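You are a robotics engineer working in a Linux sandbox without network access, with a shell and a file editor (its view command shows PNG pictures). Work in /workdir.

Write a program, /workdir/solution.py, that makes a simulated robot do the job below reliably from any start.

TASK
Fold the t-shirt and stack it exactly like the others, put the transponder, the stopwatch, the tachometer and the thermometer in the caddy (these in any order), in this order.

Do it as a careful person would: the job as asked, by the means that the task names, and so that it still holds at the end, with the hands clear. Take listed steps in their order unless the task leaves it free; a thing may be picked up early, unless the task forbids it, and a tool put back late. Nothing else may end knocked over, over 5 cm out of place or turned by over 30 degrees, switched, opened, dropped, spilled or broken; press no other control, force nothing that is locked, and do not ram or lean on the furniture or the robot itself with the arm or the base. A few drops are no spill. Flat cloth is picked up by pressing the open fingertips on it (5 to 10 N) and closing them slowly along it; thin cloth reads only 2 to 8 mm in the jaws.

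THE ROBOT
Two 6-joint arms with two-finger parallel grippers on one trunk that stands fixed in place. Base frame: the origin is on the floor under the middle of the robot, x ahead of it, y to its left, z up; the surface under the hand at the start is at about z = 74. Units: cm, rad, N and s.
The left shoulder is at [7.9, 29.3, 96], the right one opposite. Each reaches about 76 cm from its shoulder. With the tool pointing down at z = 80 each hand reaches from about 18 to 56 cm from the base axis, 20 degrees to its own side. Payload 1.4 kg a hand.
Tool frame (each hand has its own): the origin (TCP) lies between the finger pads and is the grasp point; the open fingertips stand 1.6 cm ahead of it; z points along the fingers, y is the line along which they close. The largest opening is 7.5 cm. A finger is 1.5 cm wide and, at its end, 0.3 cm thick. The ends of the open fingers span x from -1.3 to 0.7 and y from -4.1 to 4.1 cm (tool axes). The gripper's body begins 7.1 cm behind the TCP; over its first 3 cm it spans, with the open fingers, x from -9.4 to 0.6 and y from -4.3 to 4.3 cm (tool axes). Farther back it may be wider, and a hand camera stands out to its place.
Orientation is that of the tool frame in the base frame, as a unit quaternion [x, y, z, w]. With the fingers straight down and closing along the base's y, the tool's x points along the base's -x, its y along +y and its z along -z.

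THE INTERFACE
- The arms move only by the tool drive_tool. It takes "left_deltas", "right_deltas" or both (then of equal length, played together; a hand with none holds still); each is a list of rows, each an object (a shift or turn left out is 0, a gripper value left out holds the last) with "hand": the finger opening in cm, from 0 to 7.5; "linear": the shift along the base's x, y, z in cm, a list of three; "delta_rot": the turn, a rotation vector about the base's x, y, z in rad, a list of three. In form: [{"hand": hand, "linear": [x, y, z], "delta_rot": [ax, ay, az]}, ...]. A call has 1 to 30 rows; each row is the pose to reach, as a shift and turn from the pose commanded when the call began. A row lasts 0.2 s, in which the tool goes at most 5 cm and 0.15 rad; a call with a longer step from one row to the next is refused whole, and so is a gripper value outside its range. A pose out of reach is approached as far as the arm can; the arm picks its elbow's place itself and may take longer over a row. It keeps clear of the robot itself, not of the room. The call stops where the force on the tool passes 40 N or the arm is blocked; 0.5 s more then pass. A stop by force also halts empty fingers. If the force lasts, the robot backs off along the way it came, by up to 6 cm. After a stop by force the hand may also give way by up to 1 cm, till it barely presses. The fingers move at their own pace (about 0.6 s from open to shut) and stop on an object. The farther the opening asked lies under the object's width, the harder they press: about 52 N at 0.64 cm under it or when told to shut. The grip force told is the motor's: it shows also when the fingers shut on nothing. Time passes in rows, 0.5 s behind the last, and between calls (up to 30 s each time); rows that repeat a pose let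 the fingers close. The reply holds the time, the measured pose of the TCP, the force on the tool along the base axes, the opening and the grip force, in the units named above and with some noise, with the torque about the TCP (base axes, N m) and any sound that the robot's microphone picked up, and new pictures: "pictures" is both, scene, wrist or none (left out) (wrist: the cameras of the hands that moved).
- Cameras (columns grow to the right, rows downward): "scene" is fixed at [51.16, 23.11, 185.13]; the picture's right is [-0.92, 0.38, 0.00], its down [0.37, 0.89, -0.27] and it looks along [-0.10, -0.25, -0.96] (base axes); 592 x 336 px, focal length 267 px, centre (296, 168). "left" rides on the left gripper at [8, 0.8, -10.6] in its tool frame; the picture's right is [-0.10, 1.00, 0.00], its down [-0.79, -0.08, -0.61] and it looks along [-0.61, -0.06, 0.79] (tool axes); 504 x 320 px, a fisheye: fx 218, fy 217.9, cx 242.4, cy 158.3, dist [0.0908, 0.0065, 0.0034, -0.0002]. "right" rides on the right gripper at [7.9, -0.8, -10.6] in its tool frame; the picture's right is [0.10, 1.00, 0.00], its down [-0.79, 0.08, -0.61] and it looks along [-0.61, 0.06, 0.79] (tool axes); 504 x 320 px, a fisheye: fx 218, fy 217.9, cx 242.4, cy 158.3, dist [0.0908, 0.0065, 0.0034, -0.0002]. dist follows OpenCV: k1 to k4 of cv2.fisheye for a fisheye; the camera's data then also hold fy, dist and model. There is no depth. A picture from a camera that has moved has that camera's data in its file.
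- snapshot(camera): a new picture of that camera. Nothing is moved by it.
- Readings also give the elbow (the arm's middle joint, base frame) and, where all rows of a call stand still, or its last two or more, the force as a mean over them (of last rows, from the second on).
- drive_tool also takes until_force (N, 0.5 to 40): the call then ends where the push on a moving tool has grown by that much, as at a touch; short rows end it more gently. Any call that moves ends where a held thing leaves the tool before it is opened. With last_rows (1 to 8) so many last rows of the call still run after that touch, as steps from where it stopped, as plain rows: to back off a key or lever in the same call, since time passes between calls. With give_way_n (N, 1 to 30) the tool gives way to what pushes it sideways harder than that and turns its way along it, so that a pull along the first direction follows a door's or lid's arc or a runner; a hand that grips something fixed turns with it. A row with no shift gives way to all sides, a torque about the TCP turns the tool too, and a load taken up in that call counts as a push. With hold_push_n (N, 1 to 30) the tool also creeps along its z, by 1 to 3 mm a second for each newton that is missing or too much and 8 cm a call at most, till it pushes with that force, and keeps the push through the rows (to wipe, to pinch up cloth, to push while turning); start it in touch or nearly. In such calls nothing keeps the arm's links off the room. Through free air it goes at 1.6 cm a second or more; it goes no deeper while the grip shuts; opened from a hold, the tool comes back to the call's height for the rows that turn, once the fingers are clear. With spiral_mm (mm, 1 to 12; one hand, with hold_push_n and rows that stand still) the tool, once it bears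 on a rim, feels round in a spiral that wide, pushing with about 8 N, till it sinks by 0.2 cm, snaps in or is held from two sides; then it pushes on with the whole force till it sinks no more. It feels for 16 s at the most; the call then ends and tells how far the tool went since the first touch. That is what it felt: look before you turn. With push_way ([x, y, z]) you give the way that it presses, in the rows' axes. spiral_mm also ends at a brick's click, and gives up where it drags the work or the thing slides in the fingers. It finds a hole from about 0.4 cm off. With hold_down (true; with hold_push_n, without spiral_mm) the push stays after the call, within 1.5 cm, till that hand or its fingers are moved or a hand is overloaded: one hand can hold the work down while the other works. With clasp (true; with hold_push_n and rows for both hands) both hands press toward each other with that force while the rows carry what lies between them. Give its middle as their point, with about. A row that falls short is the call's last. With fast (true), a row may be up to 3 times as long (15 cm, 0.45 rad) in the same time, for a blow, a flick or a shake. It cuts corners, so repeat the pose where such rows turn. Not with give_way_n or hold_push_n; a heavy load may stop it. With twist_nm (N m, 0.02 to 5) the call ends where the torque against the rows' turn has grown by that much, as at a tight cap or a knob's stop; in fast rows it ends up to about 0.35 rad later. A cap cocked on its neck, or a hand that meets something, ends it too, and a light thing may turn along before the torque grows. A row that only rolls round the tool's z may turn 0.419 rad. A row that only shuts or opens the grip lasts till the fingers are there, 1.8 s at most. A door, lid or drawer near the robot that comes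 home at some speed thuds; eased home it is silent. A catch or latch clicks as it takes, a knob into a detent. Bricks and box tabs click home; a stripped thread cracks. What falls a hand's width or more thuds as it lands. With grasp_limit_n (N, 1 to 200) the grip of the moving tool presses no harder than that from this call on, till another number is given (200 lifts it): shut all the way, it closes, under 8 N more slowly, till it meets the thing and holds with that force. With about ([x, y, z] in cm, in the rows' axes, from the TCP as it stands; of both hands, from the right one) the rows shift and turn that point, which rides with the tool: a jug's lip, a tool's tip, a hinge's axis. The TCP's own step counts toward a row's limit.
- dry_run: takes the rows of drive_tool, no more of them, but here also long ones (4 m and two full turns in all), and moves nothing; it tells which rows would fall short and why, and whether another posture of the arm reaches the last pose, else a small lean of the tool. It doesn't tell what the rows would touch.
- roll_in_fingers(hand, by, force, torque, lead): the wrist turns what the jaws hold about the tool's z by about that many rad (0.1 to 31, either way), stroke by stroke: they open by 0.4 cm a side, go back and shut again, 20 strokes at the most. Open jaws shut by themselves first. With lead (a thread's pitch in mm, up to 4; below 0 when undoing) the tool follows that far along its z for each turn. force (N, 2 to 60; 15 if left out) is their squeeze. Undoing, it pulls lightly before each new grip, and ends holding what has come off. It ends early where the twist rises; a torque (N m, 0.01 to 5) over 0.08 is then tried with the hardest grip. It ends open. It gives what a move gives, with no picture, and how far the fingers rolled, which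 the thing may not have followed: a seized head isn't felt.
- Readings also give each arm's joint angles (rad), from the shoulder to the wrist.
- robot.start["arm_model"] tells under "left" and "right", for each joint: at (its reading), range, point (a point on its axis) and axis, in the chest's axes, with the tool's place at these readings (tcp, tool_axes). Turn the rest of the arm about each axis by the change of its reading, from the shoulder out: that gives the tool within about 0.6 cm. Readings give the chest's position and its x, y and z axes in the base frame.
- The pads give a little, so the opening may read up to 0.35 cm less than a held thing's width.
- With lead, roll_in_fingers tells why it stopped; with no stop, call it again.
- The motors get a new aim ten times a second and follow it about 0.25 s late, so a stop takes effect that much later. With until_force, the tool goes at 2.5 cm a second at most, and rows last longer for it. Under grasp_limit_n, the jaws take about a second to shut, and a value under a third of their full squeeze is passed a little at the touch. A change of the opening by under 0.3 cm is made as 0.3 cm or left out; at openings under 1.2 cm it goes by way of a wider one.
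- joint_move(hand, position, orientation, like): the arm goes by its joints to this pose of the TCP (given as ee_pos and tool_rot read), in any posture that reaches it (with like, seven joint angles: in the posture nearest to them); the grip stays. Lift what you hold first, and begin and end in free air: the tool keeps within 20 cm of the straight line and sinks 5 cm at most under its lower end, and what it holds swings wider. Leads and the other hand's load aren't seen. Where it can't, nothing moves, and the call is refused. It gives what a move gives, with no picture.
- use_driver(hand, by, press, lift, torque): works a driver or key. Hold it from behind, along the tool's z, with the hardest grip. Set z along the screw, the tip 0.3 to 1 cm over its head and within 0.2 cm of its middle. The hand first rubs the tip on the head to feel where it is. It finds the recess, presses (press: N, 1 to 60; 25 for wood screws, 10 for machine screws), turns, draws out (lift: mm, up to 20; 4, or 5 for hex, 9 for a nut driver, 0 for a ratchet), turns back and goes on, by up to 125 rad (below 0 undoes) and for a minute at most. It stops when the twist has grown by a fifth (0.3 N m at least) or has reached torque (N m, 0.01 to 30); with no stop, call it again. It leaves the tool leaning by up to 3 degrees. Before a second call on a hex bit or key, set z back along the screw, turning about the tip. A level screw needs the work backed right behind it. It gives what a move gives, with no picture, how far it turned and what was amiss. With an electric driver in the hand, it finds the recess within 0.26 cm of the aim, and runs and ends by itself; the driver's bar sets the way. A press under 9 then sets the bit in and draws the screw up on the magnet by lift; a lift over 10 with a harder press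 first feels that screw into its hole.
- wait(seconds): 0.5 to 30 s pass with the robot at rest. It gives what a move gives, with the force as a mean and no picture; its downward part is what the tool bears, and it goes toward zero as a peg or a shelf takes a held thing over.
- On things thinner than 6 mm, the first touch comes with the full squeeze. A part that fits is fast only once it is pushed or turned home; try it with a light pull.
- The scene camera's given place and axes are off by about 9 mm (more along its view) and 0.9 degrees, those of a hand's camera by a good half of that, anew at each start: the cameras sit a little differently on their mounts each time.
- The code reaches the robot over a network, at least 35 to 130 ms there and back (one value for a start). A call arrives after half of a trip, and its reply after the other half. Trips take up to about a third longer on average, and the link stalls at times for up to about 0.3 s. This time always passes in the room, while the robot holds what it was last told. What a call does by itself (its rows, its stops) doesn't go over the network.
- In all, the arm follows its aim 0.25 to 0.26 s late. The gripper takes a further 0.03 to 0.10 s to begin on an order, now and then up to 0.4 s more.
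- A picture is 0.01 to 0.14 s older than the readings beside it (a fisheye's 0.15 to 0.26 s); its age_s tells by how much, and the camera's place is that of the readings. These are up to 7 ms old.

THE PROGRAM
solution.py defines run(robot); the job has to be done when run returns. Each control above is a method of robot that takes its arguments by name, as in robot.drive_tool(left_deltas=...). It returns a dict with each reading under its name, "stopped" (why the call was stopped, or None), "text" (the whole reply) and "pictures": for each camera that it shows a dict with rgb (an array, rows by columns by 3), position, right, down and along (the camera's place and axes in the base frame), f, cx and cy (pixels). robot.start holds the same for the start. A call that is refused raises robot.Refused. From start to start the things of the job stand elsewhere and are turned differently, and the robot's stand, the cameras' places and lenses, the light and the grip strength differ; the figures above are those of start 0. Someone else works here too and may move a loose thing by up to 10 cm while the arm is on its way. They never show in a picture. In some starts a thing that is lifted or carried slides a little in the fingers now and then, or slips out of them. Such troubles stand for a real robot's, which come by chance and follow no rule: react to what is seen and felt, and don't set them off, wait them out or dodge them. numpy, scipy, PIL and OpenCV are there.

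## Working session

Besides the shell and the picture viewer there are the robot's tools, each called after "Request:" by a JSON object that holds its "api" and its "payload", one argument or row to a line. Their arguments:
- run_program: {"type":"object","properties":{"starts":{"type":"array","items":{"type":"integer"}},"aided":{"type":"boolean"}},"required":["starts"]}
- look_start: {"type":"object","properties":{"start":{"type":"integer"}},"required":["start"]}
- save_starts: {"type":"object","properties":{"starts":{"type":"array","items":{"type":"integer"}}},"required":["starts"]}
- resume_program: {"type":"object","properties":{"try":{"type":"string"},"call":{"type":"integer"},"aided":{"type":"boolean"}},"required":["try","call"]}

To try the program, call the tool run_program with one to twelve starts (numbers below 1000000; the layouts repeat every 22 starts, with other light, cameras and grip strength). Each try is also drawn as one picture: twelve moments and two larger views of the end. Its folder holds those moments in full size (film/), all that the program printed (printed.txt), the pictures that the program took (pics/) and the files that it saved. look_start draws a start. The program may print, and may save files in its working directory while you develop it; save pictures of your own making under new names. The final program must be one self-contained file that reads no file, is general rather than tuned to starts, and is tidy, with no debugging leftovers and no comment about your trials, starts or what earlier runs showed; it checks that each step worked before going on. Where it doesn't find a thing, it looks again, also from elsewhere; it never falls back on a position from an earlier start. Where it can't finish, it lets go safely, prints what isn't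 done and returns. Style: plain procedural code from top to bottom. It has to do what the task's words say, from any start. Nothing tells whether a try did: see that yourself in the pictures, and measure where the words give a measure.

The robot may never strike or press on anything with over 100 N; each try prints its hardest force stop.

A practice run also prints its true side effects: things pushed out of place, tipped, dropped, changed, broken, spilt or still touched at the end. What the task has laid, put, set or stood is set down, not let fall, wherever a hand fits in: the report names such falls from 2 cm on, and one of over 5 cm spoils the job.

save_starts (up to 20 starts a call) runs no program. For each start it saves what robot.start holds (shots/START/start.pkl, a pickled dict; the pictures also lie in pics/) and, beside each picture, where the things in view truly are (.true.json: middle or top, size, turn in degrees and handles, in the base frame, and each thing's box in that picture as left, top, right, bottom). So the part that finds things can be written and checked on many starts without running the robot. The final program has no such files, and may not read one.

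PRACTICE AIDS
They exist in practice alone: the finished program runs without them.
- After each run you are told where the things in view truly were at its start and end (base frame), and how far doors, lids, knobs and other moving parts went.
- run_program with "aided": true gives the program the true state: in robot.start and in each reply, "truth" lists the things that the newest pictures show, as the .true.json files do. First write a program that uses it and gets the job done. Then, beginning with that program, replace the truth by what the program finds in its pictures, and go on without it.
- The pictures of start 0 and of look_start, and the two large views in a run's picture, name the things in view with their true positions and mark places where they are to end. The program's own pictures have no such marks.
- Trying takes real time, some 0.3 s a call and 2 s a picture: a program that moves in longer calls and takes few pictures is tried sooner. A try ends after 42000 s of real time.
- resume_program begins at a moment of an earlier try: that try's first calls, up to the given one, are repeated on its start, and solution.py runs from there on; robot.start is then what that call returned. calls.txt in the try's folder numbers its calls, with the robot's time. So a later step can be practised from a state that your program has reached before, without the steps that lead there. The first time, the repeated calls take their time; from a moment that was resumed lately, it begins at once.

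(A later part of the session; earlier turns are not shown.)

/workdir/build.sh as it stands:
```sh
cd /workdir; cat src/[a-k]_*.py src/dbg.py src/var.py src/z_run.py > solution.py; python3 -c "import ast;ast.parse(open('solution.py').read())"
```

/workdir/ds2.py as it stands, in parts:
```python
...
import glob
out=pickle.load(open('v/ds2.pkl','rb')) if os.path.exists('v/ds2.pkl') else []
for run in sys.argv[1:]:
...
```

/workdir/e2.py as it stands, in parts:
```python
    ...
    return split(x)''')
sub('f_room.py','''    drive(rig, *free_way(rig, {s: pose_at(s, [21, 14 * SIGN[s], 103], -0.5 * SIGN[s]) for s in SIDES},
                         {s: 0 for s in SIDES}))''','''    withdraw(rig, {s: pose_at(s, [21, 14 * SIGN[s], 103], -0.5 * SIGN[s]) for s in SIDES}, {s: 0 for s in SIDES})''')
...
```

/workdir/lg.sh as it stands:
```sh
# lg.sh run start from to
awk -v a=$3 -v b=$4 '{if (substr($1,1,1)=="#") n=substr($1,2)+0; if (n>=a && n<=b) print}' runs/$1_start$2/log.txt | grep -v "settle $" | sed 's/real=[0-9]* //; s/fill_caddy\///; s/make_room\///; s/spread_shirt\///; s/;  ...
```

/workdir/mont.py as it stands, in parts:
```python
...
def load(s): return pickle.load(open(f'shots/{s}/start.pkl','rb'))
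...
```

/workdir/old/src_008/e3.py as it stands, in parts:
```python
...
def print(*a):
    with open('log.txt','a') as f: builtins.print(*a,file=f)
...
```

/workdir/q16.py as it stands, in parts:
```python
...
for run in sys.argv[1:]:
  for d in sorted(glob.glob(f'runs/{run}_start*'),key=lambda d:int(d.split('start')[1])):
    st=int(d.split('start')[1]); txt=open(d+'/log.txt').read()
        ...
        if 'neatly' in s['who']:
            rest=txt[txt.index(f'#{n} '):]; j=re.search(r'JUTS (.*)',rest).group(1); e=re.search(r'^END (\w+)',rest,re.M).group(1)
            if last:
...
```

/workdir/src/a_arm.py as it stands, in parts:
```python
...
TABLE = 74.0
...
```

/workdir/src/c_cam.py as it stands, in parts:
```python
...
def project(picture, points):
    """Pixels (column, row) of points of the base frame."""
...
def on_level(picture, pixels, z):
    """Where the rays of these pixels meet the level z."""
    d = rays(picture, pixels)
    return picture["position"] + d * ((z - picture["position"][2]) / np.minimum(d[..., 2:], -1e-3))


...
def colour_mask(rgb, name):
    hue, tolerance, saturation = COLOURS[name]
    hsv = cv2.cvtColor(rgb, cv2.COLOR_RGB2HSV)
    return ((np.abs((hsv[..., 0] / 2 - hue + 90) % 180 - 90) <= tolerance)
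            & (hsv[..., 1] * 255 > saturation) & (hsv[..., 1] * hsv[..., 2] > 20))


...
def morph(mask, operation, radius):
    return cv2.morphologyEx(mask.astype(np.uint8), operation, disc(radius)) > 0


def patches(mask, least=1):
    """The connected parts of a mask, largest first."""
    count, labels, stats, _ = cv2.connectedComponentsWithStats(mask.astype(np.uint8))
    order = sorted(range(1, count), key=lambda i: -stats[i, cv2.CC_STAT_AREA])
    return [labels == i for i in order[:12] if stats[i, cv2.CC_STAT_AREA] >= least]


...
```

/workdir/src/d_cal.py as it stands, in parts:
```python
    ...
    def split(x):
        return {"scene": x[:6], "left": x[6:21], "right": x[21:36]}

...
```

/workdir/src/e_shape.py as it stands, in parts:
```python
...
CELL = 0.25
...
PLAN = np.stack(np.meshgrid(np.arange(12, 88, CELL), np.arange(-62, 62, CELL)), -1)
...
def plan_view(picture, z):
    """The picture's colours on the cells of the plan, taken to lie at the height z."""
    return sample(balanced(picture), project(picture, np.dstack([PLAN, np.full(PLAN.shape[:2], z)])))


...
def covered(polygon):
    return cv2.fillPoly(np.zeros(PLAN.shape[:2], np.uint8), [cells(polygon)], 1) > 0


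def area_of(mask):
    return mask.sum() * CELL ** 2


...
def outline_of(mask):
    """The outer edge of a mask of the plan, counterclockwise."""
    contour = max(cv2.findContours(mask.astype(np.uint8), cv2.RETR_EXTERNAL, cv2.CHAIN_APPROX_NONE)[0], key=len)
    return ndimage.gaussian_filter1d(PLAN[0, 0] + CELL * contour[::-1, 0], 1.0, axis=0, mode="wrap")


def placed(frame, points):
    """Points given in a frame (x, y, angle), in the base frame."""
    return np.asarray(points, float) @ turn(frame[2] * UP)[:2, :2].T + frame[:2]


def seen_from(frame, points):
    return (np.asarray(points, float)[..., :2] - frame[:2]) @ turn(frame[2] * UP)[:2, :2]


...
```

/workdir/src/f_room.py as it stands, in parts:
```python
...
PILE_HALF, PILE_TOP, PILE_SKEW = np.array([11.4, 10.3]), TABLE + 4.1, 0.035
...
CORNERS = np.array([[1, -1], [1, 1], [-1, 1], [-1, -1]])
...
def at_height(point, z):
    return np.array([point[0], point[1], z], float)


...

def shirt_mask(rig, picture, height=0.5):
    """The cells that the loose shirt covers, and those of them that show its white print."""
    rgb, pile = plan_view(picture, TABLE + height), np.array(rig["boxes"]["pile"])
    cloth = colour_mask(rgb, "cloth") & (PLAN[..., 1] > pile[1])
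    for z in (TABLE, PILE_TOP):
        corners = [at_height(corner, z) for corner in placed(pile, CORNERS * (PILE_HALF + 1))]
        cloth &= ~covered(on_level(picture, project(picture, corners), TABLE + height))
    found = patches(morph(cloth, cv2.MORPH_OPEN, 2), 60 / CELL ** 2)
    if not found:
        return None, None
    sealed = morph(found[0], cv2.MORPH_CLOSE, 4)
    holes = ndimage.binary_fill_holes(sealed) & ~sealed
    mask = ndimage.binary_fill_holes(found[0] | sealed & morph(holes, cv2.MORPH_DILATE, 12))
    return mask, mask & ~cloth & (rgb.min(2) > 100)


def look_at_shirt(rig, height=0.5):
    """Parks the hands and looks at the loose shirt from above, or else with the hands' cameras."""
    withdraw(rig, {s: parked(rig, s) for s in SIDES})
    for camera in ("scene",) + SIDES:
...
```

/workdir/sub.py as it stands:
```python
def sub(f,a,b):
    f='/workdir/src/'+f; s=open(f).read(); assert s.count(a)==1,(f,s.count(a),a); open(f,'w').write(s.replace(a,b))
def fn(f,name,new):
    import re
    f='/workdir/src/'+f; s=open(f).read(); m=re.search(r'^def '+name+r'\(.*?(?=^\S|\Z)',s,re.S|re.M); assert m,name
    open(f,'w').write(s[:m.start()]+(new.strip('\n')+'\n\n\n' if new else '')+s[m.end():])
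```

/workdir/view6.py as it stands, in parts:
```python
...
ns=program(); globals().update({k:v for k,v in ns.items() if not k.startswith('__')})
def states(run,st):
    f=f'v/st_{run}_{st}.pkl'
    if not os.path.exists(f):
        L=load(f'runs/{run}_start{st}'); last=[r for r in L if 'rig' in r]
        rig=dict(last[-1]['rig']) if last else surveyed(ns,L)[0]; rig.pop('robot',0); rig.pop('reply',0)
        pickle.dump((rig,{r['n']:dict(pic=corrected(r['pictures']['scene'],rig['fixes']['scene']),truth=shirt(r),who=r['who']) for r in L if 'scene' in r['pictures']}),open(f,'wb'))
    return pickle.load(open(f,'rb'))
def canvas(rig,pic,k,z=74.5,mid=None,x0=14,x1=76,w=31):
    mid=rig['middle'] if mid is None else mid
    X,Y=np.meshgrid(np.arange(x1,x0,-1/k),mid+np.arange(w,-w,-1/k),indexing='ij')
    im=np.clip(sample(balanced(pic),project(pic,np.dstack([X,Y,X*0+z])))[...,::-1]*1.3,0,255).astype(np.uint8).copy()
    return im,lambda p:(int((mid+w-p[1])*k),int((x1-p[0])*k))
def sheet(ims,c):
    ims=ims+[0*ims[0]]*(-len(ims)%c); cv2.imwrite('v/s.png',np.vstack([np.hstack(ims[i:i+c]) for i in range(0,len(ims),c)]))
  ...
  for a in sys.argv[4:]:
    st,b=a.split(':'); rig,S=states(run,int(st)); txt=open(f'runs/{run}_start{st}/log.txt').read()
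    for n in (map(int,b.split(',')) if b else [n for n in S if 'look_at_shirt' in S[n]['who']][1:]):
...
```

View /workdir/v/s.png

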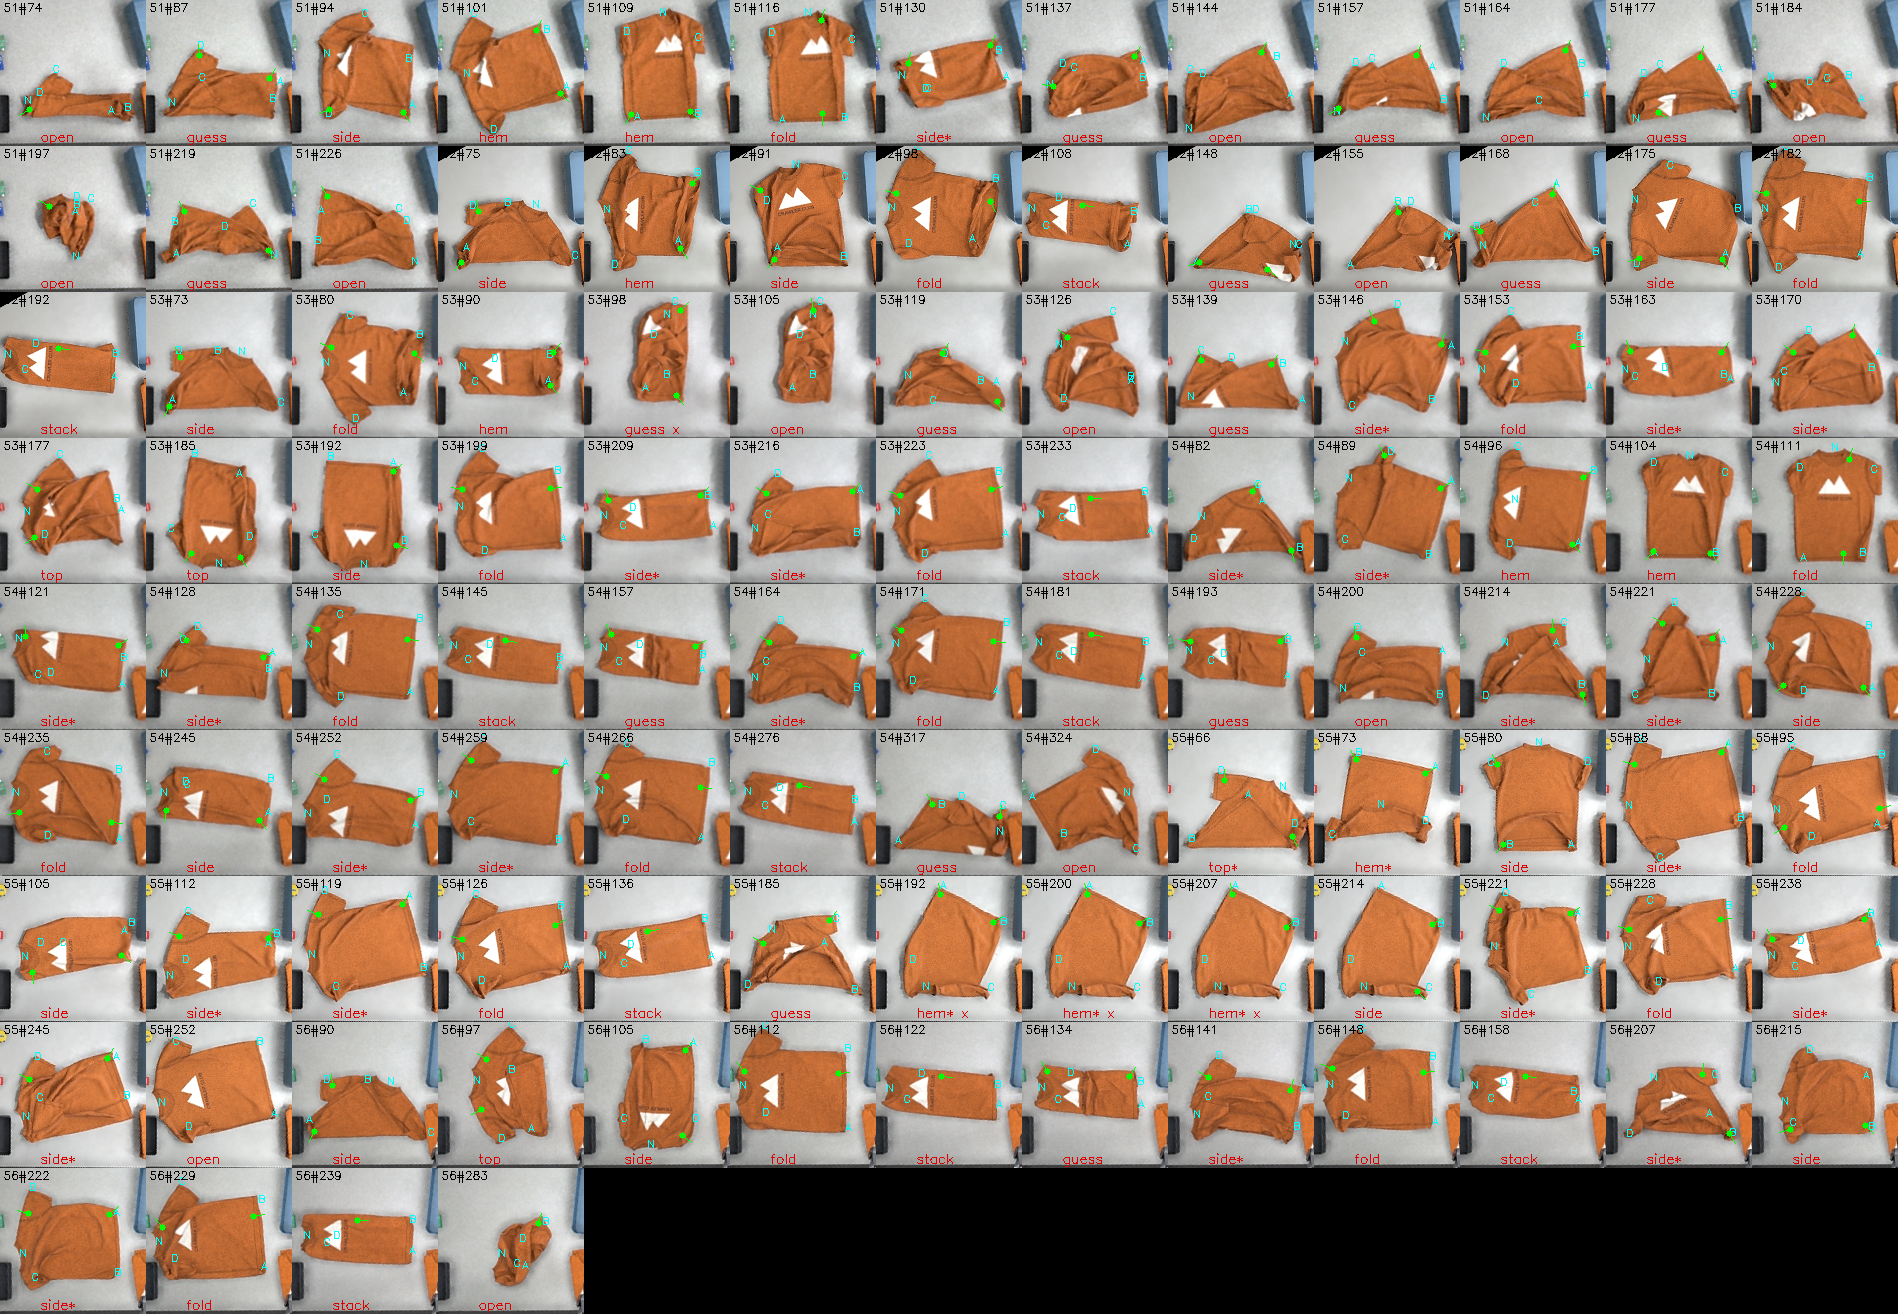

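```bash
cd /workdir; export OMP_NUM_THREADS=1; cat > q18.py <<'E'
from view6 import *
import glob
first=True
for run in sys.argv[1:]:
  for d in sorted(glob.glob(f'runs/{run}_start*'),key=lambda d:int(d.split('start')[1])):
    st=int(d.split('start')[1]); txt=open(d+'/log.txt').read()
    if 'JUTS' not in txt: continue
    rig,S=states(run,st); L=load(d); pile=[x for x in L[0]['truth'] if x['name'].startswith('folded')][0]; P=np.array([*pile['centre'][:2],np.radians(pile['yaw']+90)])
    for n,s in S.items():
        if 'neatly' in s['who'] and s['truth']:
            t=s['truth']
            if first: print(t,pile); first=False
            rest=txt[txt.index(f'#{n} '):]; j=re.search(r'JUTS (.*)',rest).group(1); e=re.search(r'^END (\w+)',rest,re.M).group(1)
            print(run,st,n,j,e,'size',t.get('size'),'c',seen_from(P,np.array(t['centre'])).round(1),'yaw',t.get('yaw'),'corners',seen_from(P,np.array(t['corners'])).round(1).tolist(),'N',seen_from(P,np.array(t['neck'])).round(1))
E
python q18.py 024; sh lg.sh 024 54 146 157 200 | cut -c1-230; sh lg.sh 024 56 123 134 200 | cut -c1-230
```

```text
{'name': 'orange club t-shirt', 'centre': [28.4, -39.4, 79.7], 'corners': [[40.0, -29.8, 80.2], [19.1, -28.8, 79.6], [18.7, -48.3, 80.3], [36.8, -51.7, 79.5]], 'top_z': 83.2, 'own_corners': [[38.4, -35.2, 79.2], [37.9, -48.3, 78.6], [34.7, -40.7, 78.6], [32.2, -37.1, 78.7]], 'lies_open': 0.29, 'neck': [40.3, -40.0, 78.6]} {'name': 'folded club t-shirt', 'centre': [28.9, -39.5, 77.1], 'size': [21.5, 24.4, 2.1], 'yaw': -89.0, 'tilt': 0, 'foot_top_z': [76.1, 78.1]}
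024 45 125 [0.9 2.4 0.6] False size None c [-0.5  0.1] yaw None corners [[11.3, 9.5], [-9.6, 10.9], [-10.4, -8.6], [7.7, -12.3]] N [11.4 -0.7]
024 46 240 [2.5 0.5 0.6] False size None c [-0.2  1.1] yaw None corners [[10.6, 12.1], [-10.0, 10.5], [-10.8, -9.4], [8.4, -10.2]] N [12.2  2. ]
024 47 166 [1.6 2.2 0.2] False size None c [-0.9  0.2] yaw None corners [[9.2, -12.5], [9.4, 11.6], [-10.6, 12.5], [-10.6, -8.2]] N [10.1  2.7]
024 48 155 [1.6 0.4 0.1] True size None c [-2.6  1.8] yaw None corners [[10.4, -6.7], [7.7, 10.9], [-12.0, 10.3], [-12.4, -7.6]] N [11.5  2.9]
024 49 205 [0.1 1.9 0.1] True size None c [-0.6 -1. ] yaw None corners [[10.9, 7.4], [-9.7, 11.3], [-11.4, -9.8], [10.4, -12.6]] N [11.3 -6.3]
024 52 134 [0.2 2.1 2. ] False size None c [ 0.6 -2. ] yaw None corners [[13.0, -11.1], [11.4, 9.3], [-8.7, 7.8], [-9.7, -9.7]] N [12.6 -0.5]
024 52 218 [0.8 2.2 1.4] True size None c [ 0.7 -1. ] yaw None corners [[11.0, -10.4], [11.6, 11.0], [-8.8, 8.0], [-9.8, -11.0]] N [12.5 -0.5]
024 53 259 [0.8 1.5 0.3] True size None c [-0.8  0.2] yaw None corners [[12.4, 7.2], [-9.9, 11.7], [-11.0, -10.6], [9.9, -10.4]] N [11.8  0.8]
024 54 303 [0.3 2.5 0.4] False size None c [-2.8 -0.9] yaw None corners [[9.8, 9.6], [-10.8, 9.9], [-12.5, -9.7], [6.6, -12.4]] N [10.7 -1. ]
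024 55 162 [ 1.1  2.6 -0.4] False size None c [-1.   0.1] yaw None corners [[9.3, 9.3], [-9.7, 11.5], [-11.1, -9.6], [8.0, -12.1]] N [10.2  1.2]
024 56 184 [3.8 0.3 2.4] False size None c [0.2 2.5] yaw None corners [[11.4, -9.2], [9.5, 13.6], [-9.8, 10.7], [-9.6, -9.1]] N [14.3  1.1]
024 56 264 [2.  1.5 1.6] False size None c [-0.8  1.2] yaw None corners [[11.0, -9.3], [13.5, 9.3], [-10.6, 10.7], [-11.1, -10.7]] N [13.   3.1]
#146 t=367.2 stack_strip/pinch_middle/pinch R[50.7 16.2 76.5] F[-4 -3 8] g5.4/0 
#147 t=370.1 stack_strip/pinch_middle/pinch R[50.9 16.3 76.4] F[1 0 9] g0.43/13 
#148 t=None stack_strip/pinch_middle/peek 
#149 t=None stack_strip/pinch_middle/peek 
#150 t=None stack_strip/pinch_middle/peek 
PEEK A[39.7 -5.6 74.2] B[45. -4.5 74.4] C[43.1 32.6 75.4] D[49.3 23.2 74.5] N[49.7 38.4 74.3] top 76.9 open 0.47
#151 t=372.0 stack_strip/pinch_middle R[51.1 16. 77.1] F[1 0 -2] g0.42/12 
PINCH {'left': (array([38.5, 17.6]), 1.42, [0.43, -0.07, -0.9], -0.15)}
#152 t=376.4 stack_strip/pinch_middle/pinch L[38.6 16.8 76.6] F[0 0 11] g5.37/0 
#153 t=380.2 stack_strip/pinch_middle/pinch L[39.1 16.6 76.9] F[-1 1 4] g0.94/4 !! ['stopped in row 6 (left hand): the held thing left the tool
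#154 t=387.0 stack_strip/pinch_middle/pinch/let_go L[37.6 14.2 86.4] F[0 1 -1] g3.55/0 
#155 t=388.8 stack_strip/put_down/let_go L[36.8 14.5 96. ] F[-1 2 -3] g3.55/0 R[50.9 15.8 85.8] F[0 -1 -2] g3.52/0 
#156 t=391.8 fold_sides/look_at_shirt/withdraw L[21.6 51.3 100.8] F[-2 -3 -2] g3.55/0 R[22. -23.5 100.2] F[0 0 -1] g3.52/0 
#157 t=None fold_sides/look_at_shirt 
LOOK A[38.3 -4.1 74.2] B[44.7 -4.4 74.3] C[41.7 31.5 74.9] D[49.1 22.8 74.5] N[47.5 37.8 74.2] top 77.4 open 0.45
MATCH [68.48, 9.4, 1.42] agree 0.39 area 777.6875 white 59.875 True
OPTION guess False -1.5 twist 0.14 travel 3.14 plan 0.06
RELAY guess {'left': array([26. , 32.1]), 'right': array([26. , -4.3])} 3.1 False
PINCH {'left': (array([54.3, 33.4]), -2.74, [-0.03, -0.07, -1.0], -1.18), 'right': (array([49.3, -2.7]), 2.2, [0.11, 0.15, -0.98], 0.63)}
#123 t=267.2 stack_strip/pinch_middle/pinch R[52. 6. 76.5] F[-6 -6 8] g5.38/0 
#124 t=270.9 stack_strip/pinch_middle/pinch R[52.2 6. 76.5] F[0 1 7] g0.29/57 
#125 t=None stack_strip/pinch_middle/peek 
#126 t=None stack_strip/pinch_middle/peek 
#127 t=None stack_strip/pinch_middle/peek 
PEEK A[40.4 -17.5 74.2] B[49.4 -15.8 74.1] C[42.6 21.1 74.7] D[53.3 14.2 74.1] N[48.3 27.6 74.2] top 77.3 open 0.48
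#128 t=272.8 stack_strip/pinch_middle R[52.8 5.2 78.4] F[6 3 -1] g0.29/57 
PINCH {'left': (array([39.1, 6.1]), 1.47, [0.43, -0.04, -0.9], -0.1)}
#129 t=277.4 stack_strip/pinch_middle/pinch L[38.8 6.5 75.9] F[-3 2 8] g5.41/0 
#130 t=280.6 stack_strip/pinch_middle/pinch L[39.2 6.1 76.1] F[0 0 1] g1.17/0 !! ['stopped in row 6 (left hand): the held thing left the tool
#131 t=287.1 stack_strip/pinch_middle/pinch/let_go L[38.4 3.9 85.4] F[2 -2 -1] g3.54/0 
#132 t=288.8 stack_strip/put_down/let_go L[38. 4.3 94.7] F[0 1 -2] g3.54/0 R[52.5 5.2 87.9] F[4 3 0] g3.48/0 
#133 t=291.6 fold_sides/look_at_shirt/withdraw L[21.7 40.7 100.6] F[-1 -1 0] g3.54/0 R[22.2 -35.8 101.1] F[-2 1 -2] g3.48/0 
#134 t=None fold_sides/look_at_shirt 
LOOK A[39.5 -16.3 74.2] B[49.3 -15.7 74.2] C[41.8 19.5 74.7] D[53.1 13.9 74.1] N[46.8 26.6 74.2] top 77.6 open 0.46
MATCH [69.71, -0.14, 1.46] agree 0.44 area 792.375 white 57.3125 True
OPTION guess False -1.64 twist 0.06 travel 3.14 plan 0.13
RELAY guess {'left': array([26. , 19.9]), 'right': array([26., -15.])} 3.1 False
PINCH {'left': (array([54.9, 22.8]), -2.68, [0.08, -0.25, -0.97], -1.08), 'right': (array([52.9, -12.1]), 2.5, [0.08, 0.13, -0.99], 0.68)}
```

```bash
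cd /workdir; export OMP_NUM_THREADS=1; python - <<'E'
from sub import *
fn('f_room.py','shirt_mask','''def shirt_mask(rig, picture, height=0.5):
    """The cells that the loose shirt covers, and those of them that show its white print."""
    rgb, pile = plan_view(picture, TABLE + height), np.array(rig["boxes"]["pile"])
    cloth = colour_mask(rgb, "cloth") & (PLAN[..., 1] > pile[1])
    for z in (TABLE, PILE_TOP):
        corners = [at_height(corner, z) for corner in placed(pile, CORNERS * (PILE_HALF + 1))]
        cloth &= ~covered(on_level(picture, project(picture, corners), TABLE + height))
    found = patches(morph(cloth, cv2.MORPH_OPEN, 2), 60 / CELL ** 2)
    if not found:
        return None, None
    light, closed = rgb.min(2), morph(found[0], cv2.MORPH_CLOSE, 20)
    bare = (~morph(closed, cv2.MORPH_DILATE, 6) & (light > 110)).astype(np.float32)
    brighter = light * cv2.blur(bare, (45, 45)) > 1.07 * cv2.blur(light * bare, (45, 45))
    shirt = found[0] | morph(closed & brighter, cv2.MORPH_OPEN, 1)
    sealed = morph(shirt, cv2.MORPH_CLOSE, 4)
    holes = ndimage.binary_fill_holes(sealed) & ~morph(found[0], cv2.MORPH_CLOSE, 4)
    mask = ndimage.binary_fill_holes(found[0] | (sealed | holes) & morph(morph(holes, cv2.MORPH_OPEN, 2), cv2.MORPH_DILATE, 12))
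    return mask, mask & ~cloth & (light > 100)
''')
E
sh build.sh; python ds2.py 024 | tail -1; cat > n17.py <<'E'
from view6 import *
import replay
old={}; exec(open('old/024/f_room.py').read(),ns.copy() if 0 else (old:=dict(ns)))
D=pickle.load(open('v/ds2.pkl','rb')); ims=[]
for o in D:
    m0,w0=old['shirt_mask'](o['rig'],o['pic']); m,w=shirt_mask(o['rig'],o['pic'])
    if area_of(m^m0)>2.5:
        im,to=canvas(o['rig'],o['pic'],3)
        for mm,c in ((m0,(255,0,0)),(m,(0,200,0))): cv2.polylines(im,[np.array([to(q) for q in outline_of(mm)])],True,c)
        cv2.putText(im,f"{o['tag']} {area_of(w0):.0f}>{area_of(w):.0f}",(3,12),0,0.4,(0,0,0)); ims.append(im)
print(len(D),len(ims)); sheet(ims[:60],10)
E
python n17.py
```

```text
Counter({('23', 'fold_sides/look_at_shirt'): 245, ('24', 'fold_sides/look_at_shirt'): 215, ('19', 'fold_sides/look_at_shirt'): 107})
567 54
```

View /workdir/v/s.png

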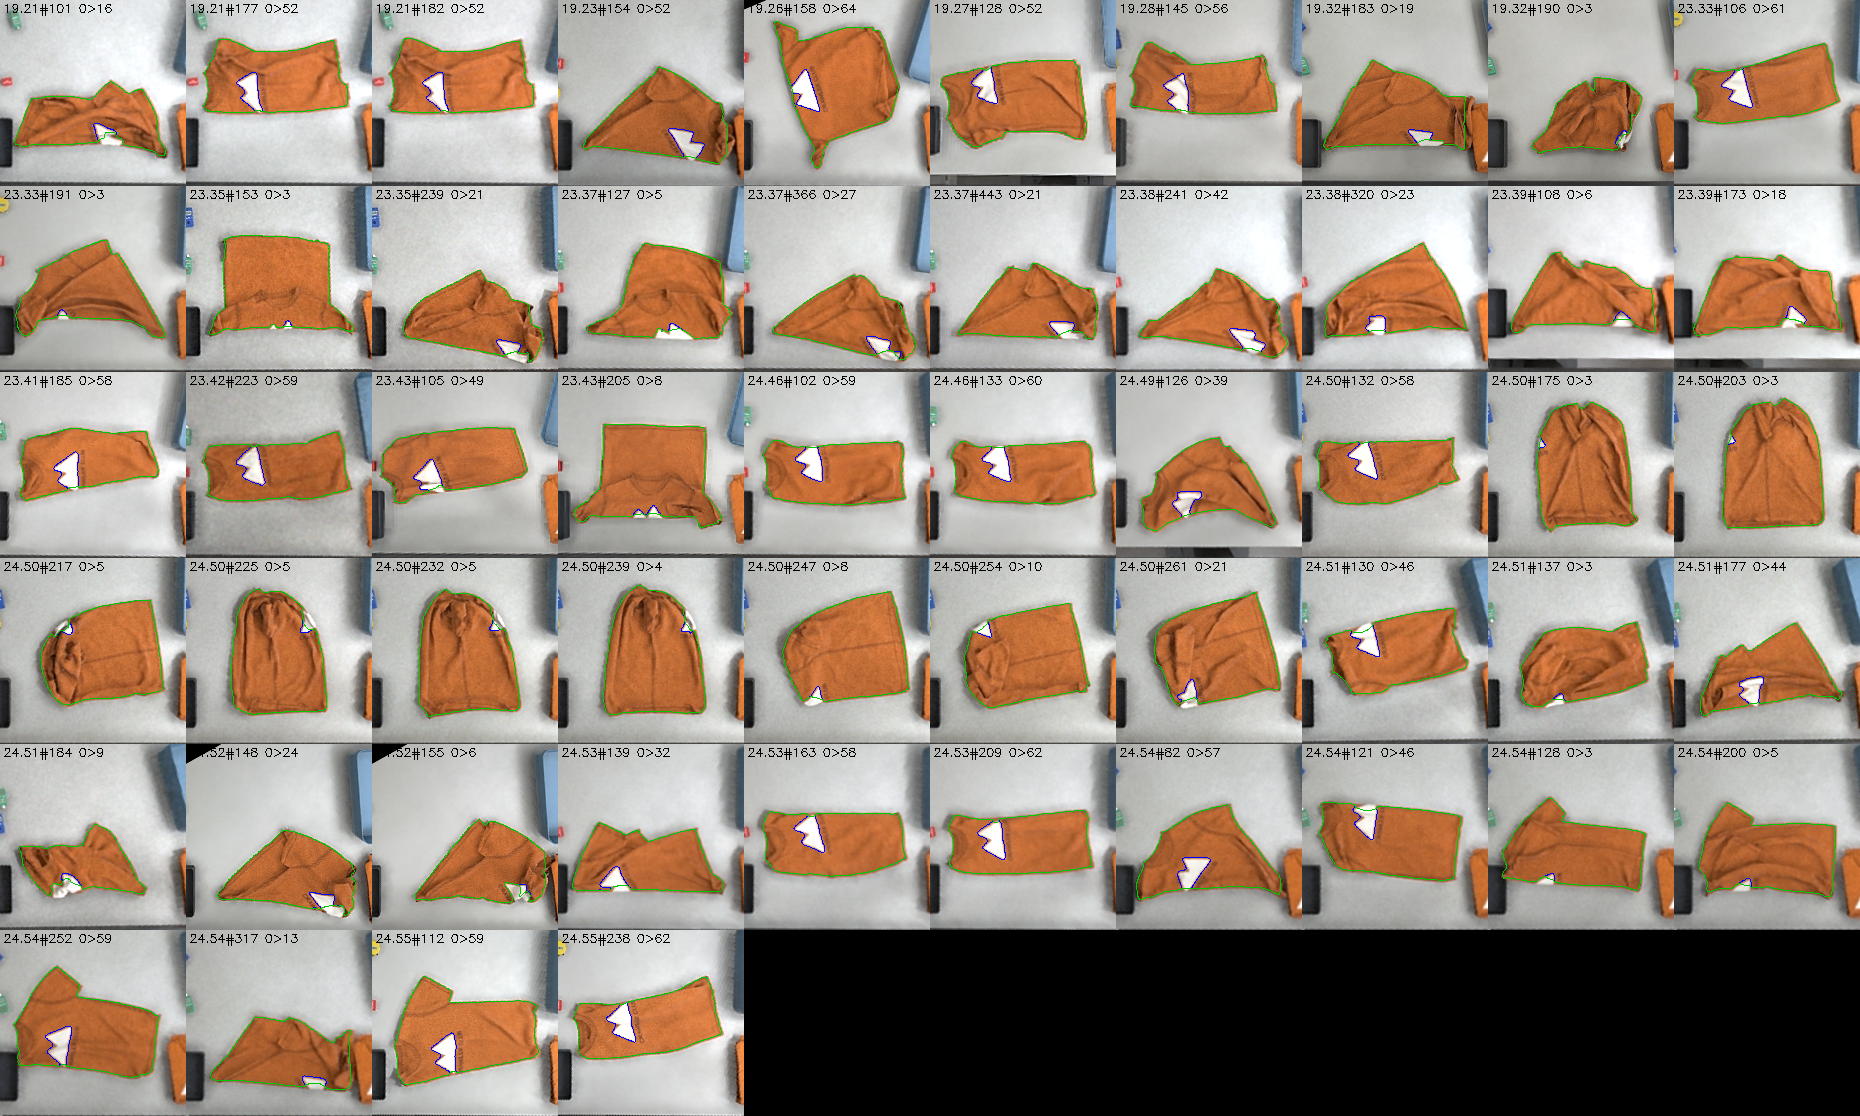

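```bash
cd /workdir; export OMP_NUM_THREADS=1; ls old; for d in old/0*; do echo $d; grep -h -A4 "^def doubling" $d/h_spread.py | tail -3 | tr -d '\n' | cut -c1-330; echo; grep -ho "doubling([0-9][^)]*)" $d/*.py; done 2>/dev/null | tail -24; cat q13.py; python q13.py 019 023 024 | tail -12; python n5.py '24\.(46#183|48#99|51#109|54#104|45#169|45#200|55#95|54#235|49#86|47#196|47#225)$' -v 2>&1 | cut -c1-200
```

```text
010
017
018
019
022
023
024
src_008
src_010
old/010

old/017

old/018

old/019
    turning = 1.7 * width - 9.6    return np.array([(turning - 31, width + 20, 0, 2.5), (turning - 27, width + 16, 0, 2), (turning - 12, width + 2.5, 0, 3.3),                     (turning - 2, width - 0.8, 0, 3), (turning, width - 1.5, 0, 0.8), (width - 4, width - 3, 0.1, 3),

doubling(2 * u)
old/022
    return np.array([(turning - 31, 38.3, 0, 2.5), (turning - 27, 34.3, 0, 2), (turning - 12, 20.8, 0, 3.3),                     (turning - 2, 17.5, 0, 3), (turning, 16.8, 0, 0.8), (14.3, 15.3, 0.1, 3), (8, 5, 0.3, 3.3),                     (0, 2.5, 0.4, 1.8)])

doubling(24 + 0.075 * v)
old/023
    return np.array([(turning - 31, 38.3, 0, 2.5), (turning - 27, 34.3, 0, 2), (turning - 12, 20.8, 0, 3.3),                     (turning - 2, 17.5, 0, 3), (turning, 16.8, 0, 0.8), (14.3, 15.3, 0.1, 3), (8, 5, 0.3, 3.3),                     (0, 2.5, 0.4, 1.8)])

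doubling(24 + 0.075 * v)
old/024
    return np.array([(turning - 31, 38.3, 0, 2.5), (turning - 27, 34.3, 0, 2), (turning - 12, 20.8, 0, 3.3),                     (turning - 2, 17.5, 0, 3), (turning, 16.8, 0, 0.8), (14.3, 15.3, 0.1, 3), (8, 5, 0.3, 3.3),                     (0, 2.5, 0.4, 1.8)])

doubling(24 + 0.075 * v)
# strips after each fold: near and far half widths from the true neck and from the print
from view6 import *
import glob
rows=[]
for run in sys.argv[1:]:
  for d in sorted(glob.glob(f'runs/{run}_start*'),key=lambda d:int(d.split('start')[1])):
    st=int(d.split('start')[1]); txt=open(d+'/log.txt').read()
    if 'STRIP' not in txt: continue
    rig,S=states(run,st)
    for m in re.finditer(r'#(\d+) t=None real=\d+ \S*look_at_shirt[^\n]*\n(?:[^#].*\n)*?LOOK.*\nSTRIP',txt):
        n=int(m.group(1)); s=S[n]; mask,white=shirt_mask(rig,s['pic'],1.2); fr,ok=read_strip(rig,mask,white)
        prev=txt[:m.start()]; trav=float(re.findall(r'RELAY fold.*\} ([-\d.]+)',prev)[-1])
        cl=re.findall(r'CLEAN (.*)',prev)[-1]; cl=re.sub(r"[a-z': {}]","",cl)
        E=edges_of(mask,fr); N=seen_from(fr,s['truth']['neck']); w=white&(np.linalg.norm(PLAN-placed(fr,[0,31]),axis=2)<9)
        pu=seen_from(fr,PLAN[w].mean(0)) if w.any() else [np.nan]*2
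        rows.append((abs(trav)>1.5,f"{run}:{st}#{n} {'ok ' if ok else 'BAD'} neck: near {N[0]-E[0,6]:.1f} far {E[1,6]-N[0]:.1f} | print: near {pu[0]-E[0,4]:.1f} far {E[1,4]-pu[0]:.1f} v{pu[1]:.1f} | width {E[1]-E[0]} {cl}"))
for k,r in sorted(rows,key=lambda r:r[0]): print('near-held' if k else 'far-held',r)
near-held 023:43#105 BAD neck: near 5.2 far 16.2 | print: near 5.0 far 14.5 v32.9 | width [17.3 18.8 19.4 19.7 19.5 19.8 21.4] [0.1,0.0],[0.1,0.0],[4,1.9],[0.0,0.0],[0.0,0.0]
near-held 023:43#136 ok  neck: near 8.4 far 11.0 | print: near 8.0 far 11.5 v30.2 | width [23.1 21.9 21.9 20.7 19.5 19.2 19.4] [0.0,0.0],[0.0,0.0],[0.4,3.7],[2.4,1.3],[2.0,1.3]
near-held 023:43#305 ok  neck: near 7.6 far 12.9 | print: near 8.3 far 13.1 v31.1 | width [20.4 21.7 22.1 22.  21.4 20.8 20.5] [0.0,0.7],[0.4,0.7],[0.7,4],[0.0,0.4],[0.0,0.0]
near-held 023:44#113 ok  neck: near 9.6 far 10.7 | print: near 11.1 far 9.9 v32.0 | width [22.2 22.3 22.3 21.9 21.  20.4 20.3] [0.0,0.0],[0.0,0.0],[4,4],[0.4,0.6],[0.3,0.0]
near-held 024:45#179 BAD neck: near 7.7 far 12.3 | print: near 10.6 far 9.1 v32.7 | width [20.6 20.9 20.7 20.2 19.7 19.3 20.1] [1.0,0.0],[1.0,0.0],[0.0,4],[0.0,0.0],[0.0,0.0],[0.0,0.0]
near-held 024:45#210 BAD neck: near 11.8 far 11.9 | print: near 12.9 far 8.6 v33.2 | width [21.7 22.1 21.7 21.7 21.5 23.7 23.7] [0.8,0.0],[0.8,0.0],[3.8,4],[0.6,0.3],[0.6,0.0],[0.4,0.0]
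near-held 024:45#258 BAD neck: near 8.3 far 13.3 | print: near 8.9 far 12.1 v30.9 | width [16.9 18.6 19.9 20.6 20.9 21.4 21.7] [0.7,0.0],[0.7,0.0],[4,0.9],[1.4,0.0],[0.8,0.0],[0.6,0.0]
near-held 024:47#235 BAD neck: near 9.6 far 11.1 | print: near 10.1 far 10.4 v32.9 | width [16.4 18.3 19.5 20.3 20.4 20.5 20.6] [0.5,0.0],[0.5,0.0],[4,1.1],[0.4,0.2],[0.3,0.2],[0.3,0.2]
near-held 024:49#110 BAD neck: near 9.3 far 11.3 | print: near 9.4 far 11.4 v34.5 | width [19.2 20.5 20.3 20.7 20.8 20.3 20.6] [3.4,0.0],[2.5,0.0],[0.2,2.7],[0.0,0.0],[0.0,0.0],[0.0,0.0]
near-held 024:49#178 ok  neck: near 12.8 far 6.1 | print: near 9.4 far 10.4 v32.1 | width [20.6 20.  20.1 19.9 19.8 19.5 18.9] [0.2,0.0],[0.2,0.0],[4,2.5],[4,0.0],[2.6,0.0],[1.8,0.0]
near-held 024:54#245 BAD neck: near 8.8 far 13.1 | print: near 7.2 far 14.5 v32.1 | width [20.  20.5 21.2 21.6 21.7 21.7 21.9] [2.5,0.0],[1.5,0.0],[3.7,4],[0.0,0.4],[0.0,0.2],[0.0,0.0]
near-held 024:55#105 BAD neck: near 9.1 far 12.3 | print: near 7.6 far 15.0 v29.9 | width [19.5 20.  21.3 22.6 22.6 21.8 21.4] [0.0,0.0],[0.6,0.0],[0.0,4],[0.4,0.6],[0.4,0.4],[0.4,0.4]
24.45#169
CLEAN {'hem corner': [1.0, 0.0], 'hem fold': [1.0, 0.0], 'sleeve': [0.0, 4], 'shoulder': [0.0, 0.0], 'yoke': [0.0, 0.0], 'shoulder fold': [0.0, 0.0]}
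OPTION fold False 1.89 twist -0.07 travel 3.32 plan 0.04
24.45#200
CLEAN {'hem corner': [0.8, 0.0], 'hem fold': [0.8, 0.0], 'sleeve': [3.8, 4], 'shoulder': [0.6, 0.3], 'yoke': [0.6, 0.0], 'shoulder fold': [0.4, 0.0]}
OPTION fold False 1.95 twist -0.03 travel 3.32 plan 0.04
24.46#183
CLEAN {'hem corner': [0.0, 1.3], 'hem fold': [0.0, 1.4], 'sleeve': [2.3, 1.5], 'shoulder': [1.2, 1.2], 'yoke': [1.2, 1.2], 'shoulder fold': [1.2, 1.2]}
OPTION side True 3.12 twist 1.88 travel 3.14 plan 29.85
OPTION side False 4.71 twist 1.65 travel 3.14 plan 0.39
24.47#196
CLEAN {'hem corner': [0.6, 4], 'hem fold': [0.6, 4.0], 'sleeve': [3.4, 2.7], 'shoulder': [0.4, 0.2], 'yoke': [0.0, 0.0], 'shoulder fold': [0.0, 0.0]}
OPTION side True 4.38 twist 1.88 travel 3.38 plan 0.67
OPTION top True 4.2 twist 0.05 travel 3.14 plan 0.78
24.47#225
CLEAN {'hem corner': [0.5, 0.0], 'hem fold': [0.5, 0.0], 'sleeve': [4, 1.1], 'shoulder': [0.4, 0.2], 'yoke': [0.3, 0.2], 'shoulder fold': [0.3, 0.2]}
OPTION fold False 2.18 twist 1.7 travel 3.38 plan 0.56
24.48#99
CLEAN {'hem corner': [0.0, 0.0], 'hem fold': [0.0, 0.0], 'sleeve': [4, 1.7], 'shoulder': [2.0, 1.5], 'yoke': [1.4, 1.4], 'shoulder fold': [1.4, 1.4]}
OPTION side True 3.45 twist 1.94 travel 3.38 plan 21.75
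OPTION side False 4.03 twist 1.91 travel 3.38 plan 0.88
OPTION hem False 4.39 twist 0.02 travel 3.14 plan 0.13
24.49#86
CLEAN {'hem corner': [3.9, 0.9], 'hem fold': [2.8, 0.9], 'sleeve': [0.1, 2.6], 'shoulder': [0.0, 0.0], 'yoke': [0.0, 0.0], 'shoulder fold': [0.0, 0.0]}
OPTION side False 2.86 twist 0.0 travel 3.26 plan 0.11
24.51#109
CLEAN {'hem corner': [0.0, 0.0], 'hem fold': [0.0, 0.0], 'sleeve': [3.2, 4], 'shoulder': [1.0, 2.3], 'yoke': [0.8, 1.5], 'shoulder fold': [0.8, 1.7]}
OPTION fold False 3.01 twist 1.79 travel 0.24 plan 3.27
OPTION side False 3.75 twist 1.82 travel 3.38 plan 0.32
24.54#104
CLEAN {'hem corner': [0.2, 0.0], 'hem fold': [0.2, 0.0], 'sleeve': [3.9, 2.4], 'shoulder': [1.4, 1.1], 'yoke': [1.1, 1.1], 'shoulder fold': [1.1, 1.1]}
OPTION side False 4.03 twist 1.57 travel 3.08 plan 0.61
OPTION fold False 3.92 twist 1.67 travel -0.06 plan 1.2
OPTION side True 4.11 twist 1.75 travel 3.08 plan 1.25
OPTION hem False 3.86 twist 0.03 travel 3.14 plan 0.11
24.54#235
CLEAN {'hem corner': [2.5, 0.0], 'hem fold': [1.5, 0.0], 'sleeve': [3.7, 4], 'shoulder': [0.0, 0.4], 'yoke': [0.0, 0.0], 'shoulder fold': [0.0, 0.0]}
OPTION fold False 2.4 twist 0.04 travel 3.08 plan 0.02
24.55#95
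CLEAN {'hem corner': [0.0, 0.0], 'hem fold': [0.6, 0.0], 'sleeve': [0.0, 4], 'shoulder': [0.4, 0.6], 'yoke': [0.4, 0.4], 'shoulder fold': [0.4, 0.4]}
OPTION fold False 2.49 twist -0.01 travel 3.32 plan 0.49
0.3777608871459961 0.8818721771240234
```

```bash
cd /workdir; export OMP_NUM_THREADS=1; sh lg.sh 024 47 26 52 330 | grep -v "settle" | cut -c1-330; grep BOX runs/024_start47/log.txt; sh lg.sh 024 50 34 42 330 | cut -c1-330; cat > q19.py <<'E'
import re,glob,numpy as np,sys
R=[]
for f in glob.glob('runs/02[34]_start*/log.txt'):
    t=open(f).read()
    for a in re.split(r'(?=^#\d+ t=None real=\d+ \S*look_at_shirt)',t,flags=re.M)[1:]:
        if 'RELAY' not in a or 'PINCH' not in a: continue
        P=np.array(re.findall(r'array\(\[ *([-\d.]+) *, *([-\d.]+) *\]\)',re.search(r'^PINCH.*',a,re.M).group(0)),float)
        R.append((np.linalg.norm(P-[[6,30],[6,-30]],axis=1).max(),'LANDED' in a))
R=np.array(R)
for lo in (0,56,58,60,62,64,66,68,70): m=(R[:,0]>=lo)&(R[:,0]<(56 if lo==0 else lo+2)); print(lo,m.sum(),R[m,1].sum())
E
python q19.py
```

```text
#26 t=None look_at_instruments 
ITEMS sto[55.9 50. ]e[0.5 -0.1]a-3t0 tac[51.7 43.2]e[0.5 -0. ]a2t0 the[59.7 31.6]e[0.3 -0.6]a-2t0 tra[44.4 33.5]e[0.4 -0. ]a-2t0 cad[28.8 42.1]e[0.6 0.4]a-1t0
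#27 t=36.1 take_instrument L[59.1 29.9 85.2] F[-7 2 -1] g7.47/0 
#29 t=None take_instrument 
ITEMS GRIP True [0.05, 0.11, -0.99] 2.96 0 the[59.6 31.5]e[0.2 -0.7]a-1t0
#30 t=39.8 take_instrument L[59.5 30.6 80.4] F[-7 1 0] g5.67/0 
#31 t=41.9 take_instrument/touch_down L[59.2 30.8 76.3] F[0 0 2] g5.65/0 
#32 t=44.3 take_instrument L[59.4 30.7 76.3] F[4 -2 2] g2.75/26 
#33 t=45.8 take_instrument L[59.3 30.7 80.2] F[5 -2 -1] g2.75/26 
#34 t=51.6 set_aside/set_down L[45.1 49.5 80.2] F[-3 -2 -2] g2.75/25 
#35 t=53.5 set_aside/set_down/touch_down L[45.9 49.7 77.6] F[1 1 0] g2.75/26 !! ['the left forearm leant on something, up to 10 N', 'stopped in row 6 (left hand): the arm was blocked
#36 t=55.0 set_aside/set_down L[44.1 49.3 80. ] F[3 1 -2] g2.75/25 !! ['the left forearm leant on something, up to 7 N']
#37 t=57.1 set_aside/set_down/touch_down L[44.6 49.5 77. ] F[1 0 0] g2.75/25 !! ['the left forearm leant on something, up to 12 N', 'stopped in row 7 (left hand): the arm was blocked
#38 t=58.8 set_aside/set_down L[45. 49.2 80.2] F[-3 -2 -1] g2.75/26 !! ['the left forearm leant on something, up to 13 N']
#39 t=60.7 set_aside/set_down/touch_down L[46.5 49.6 78.2] F[3 1 -1] g2.75/26 !! ['the left forearm leant on something, up to 16 N', 'stopped in row 6 (left hand): the arm was blocked
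#40 t=63.4 set_aside/open_and_rise L[46.5 49.9 92.2] F[1 -1 0] g4.75/0 
#41 t=66.1 look_at_instruments/overview/withdraw L[21.4 14.2 103.1] F[-2 3 -3] g0.0/43 R[20.8 -14.2 103. ] F[0 0 -1] g0.0/39 
#42 t=None look_at_instruments 
#43 t=69.2 look_at_instruments L[24.4 39. 96.1] F[-1 -2 -1] g7.5/0 
#45 t=None look_at_instruments 
ITEMS sto[56.1 50.2]e[0.7 0.1]a-3t0 tac[51.9 43.3]e[0.7 0.1]a-0t0 the[47.4 49.8]e[1.1 0.4]a1t0 tra[44.4 33.5]e[0.4 0. ]a-2t0 cad[28.8 42.1]e[0.6 0.4]a-1t0
#46 t=72.9 take_instrument L[43.7 33.6 84.7] F[-6 -1 0] g7.5/0 
#48 t=None take_instrument 
ITEMS GRIP True [0.0, 0.0, -1.0] 0.0 0 tra[44.2 33.4]e[0.2 -0.1]a-2t0
#49 t=76.6 take_instrument L[43.9 33.7 79.9] F[1 0 0] g5.21/0 
#50 t=78.7 take_instrument/touch_down L[43.6 33.6 75.4] F[3 2 0] g5.21/0 
#51 t=81.0 take_instrument L[43.7 33.6 75.3] F[-2 0 0] g2.55/27 
#52 t=82.4 take_instrument L[43.4 33.5 79.8] F[1 1 -1] g2.55/27 
BOX bound [ 50.   79.2   0.   60.   20.  200. ] None
BOX transponder [44.4 33.5  1.3  1.5  0.9 76. ] ('err', array([ 0.4, -0. ]), -1.6)
BOX stopwatch [55.9 49.9  1.3  2.2  2.4 76. ] ('err', array([ 0.5, -0.2]), -19.4)
BOX tachometer [51.7 43.1  1.3  1.7  2.9 76. ] ('err', array([ 0.5, -0.1]), 1.7)
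BOX thermometer [59.8 31.7  1.3  2.8  1.4 76. ] ('err', array([ 0.4, -0.5]), -2.2)
BOX caddy [28.8 42.2 -0.   8.   8.  77.5] ('err', array([0.6, 0.5]), -0.9)
BOX basket [ 62.  -28.5   1.4  12.2  16.   84.5] None
BOX pile [ 29.9 -32.3   0.   11.4  10.3  78.1] ('err', array([-0.2,  0.5]), -0.7)
#34 t=None take_instrument 
ITEMS GRIP True [0.09, 0.08, -0.99] 0.0 0 the[52.3 26.8]e[0.6 0.6]a-1t0
#35 t=40.9 take_instrument L[52.5 26.6 80.4] F[0 0 2] g5.4/0 
#36 t=42.9 take_instrument/touch_down L[52.3 26.7 75.7] F[-6 0 0] g5.4/0 
#37 t=45.1 take_instrument L[52.3 26.6 75.6] F[0 -1 0] g2.73/26 
#38 t=47.7 take_instrument L[52.4 26.5 80.4] F[1 1 0] g0.0/0 !! ['stopped in row 4 (left hand): the held thing left the tool
#39 t=50.2 take_instrument/open_and_rise L[52.4 26.4 93.6] F[8 -1 2] g5.43/0 
#40 t=53.2 look_at_instruments/overview/withdraw L[20.6 14.6 101.6] F[-1 0 -2] g0.0/40 R[21.1 -13.8 102.9] F[0 1 1] g0.0/39 !! ['stopped in row 9 (left hand): the arm was blocked
#41 t=54.0 look_at_instruments/overview/withdraw L[21.3 13.7 103.2] F[-1 2 -3] g0.0/40 R[21.1 -13.9 102.9] F[0 1 0] g0.0/39 
#42 t=None look_at_instruments 
ITEMS sto[54.1 34.5]e[0.2 0.2]a-6t0 tac[61.1 32.7]e[-1.1 -0.1]a3t0 the[52. 26.7]e[0.4 0.3]a1t0 tra[43.4 29. ]e[0.1 0.1]a-2t0 cad[28.3 37.3]e[0.1 0.6]a0t0
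0 210 209.0
56 35 35.0
58 33 33.0
60 31 31.0
62 29 27.0
64 22 19.0
66 11 5.0
68 10 2.0
70 0 0.0
```

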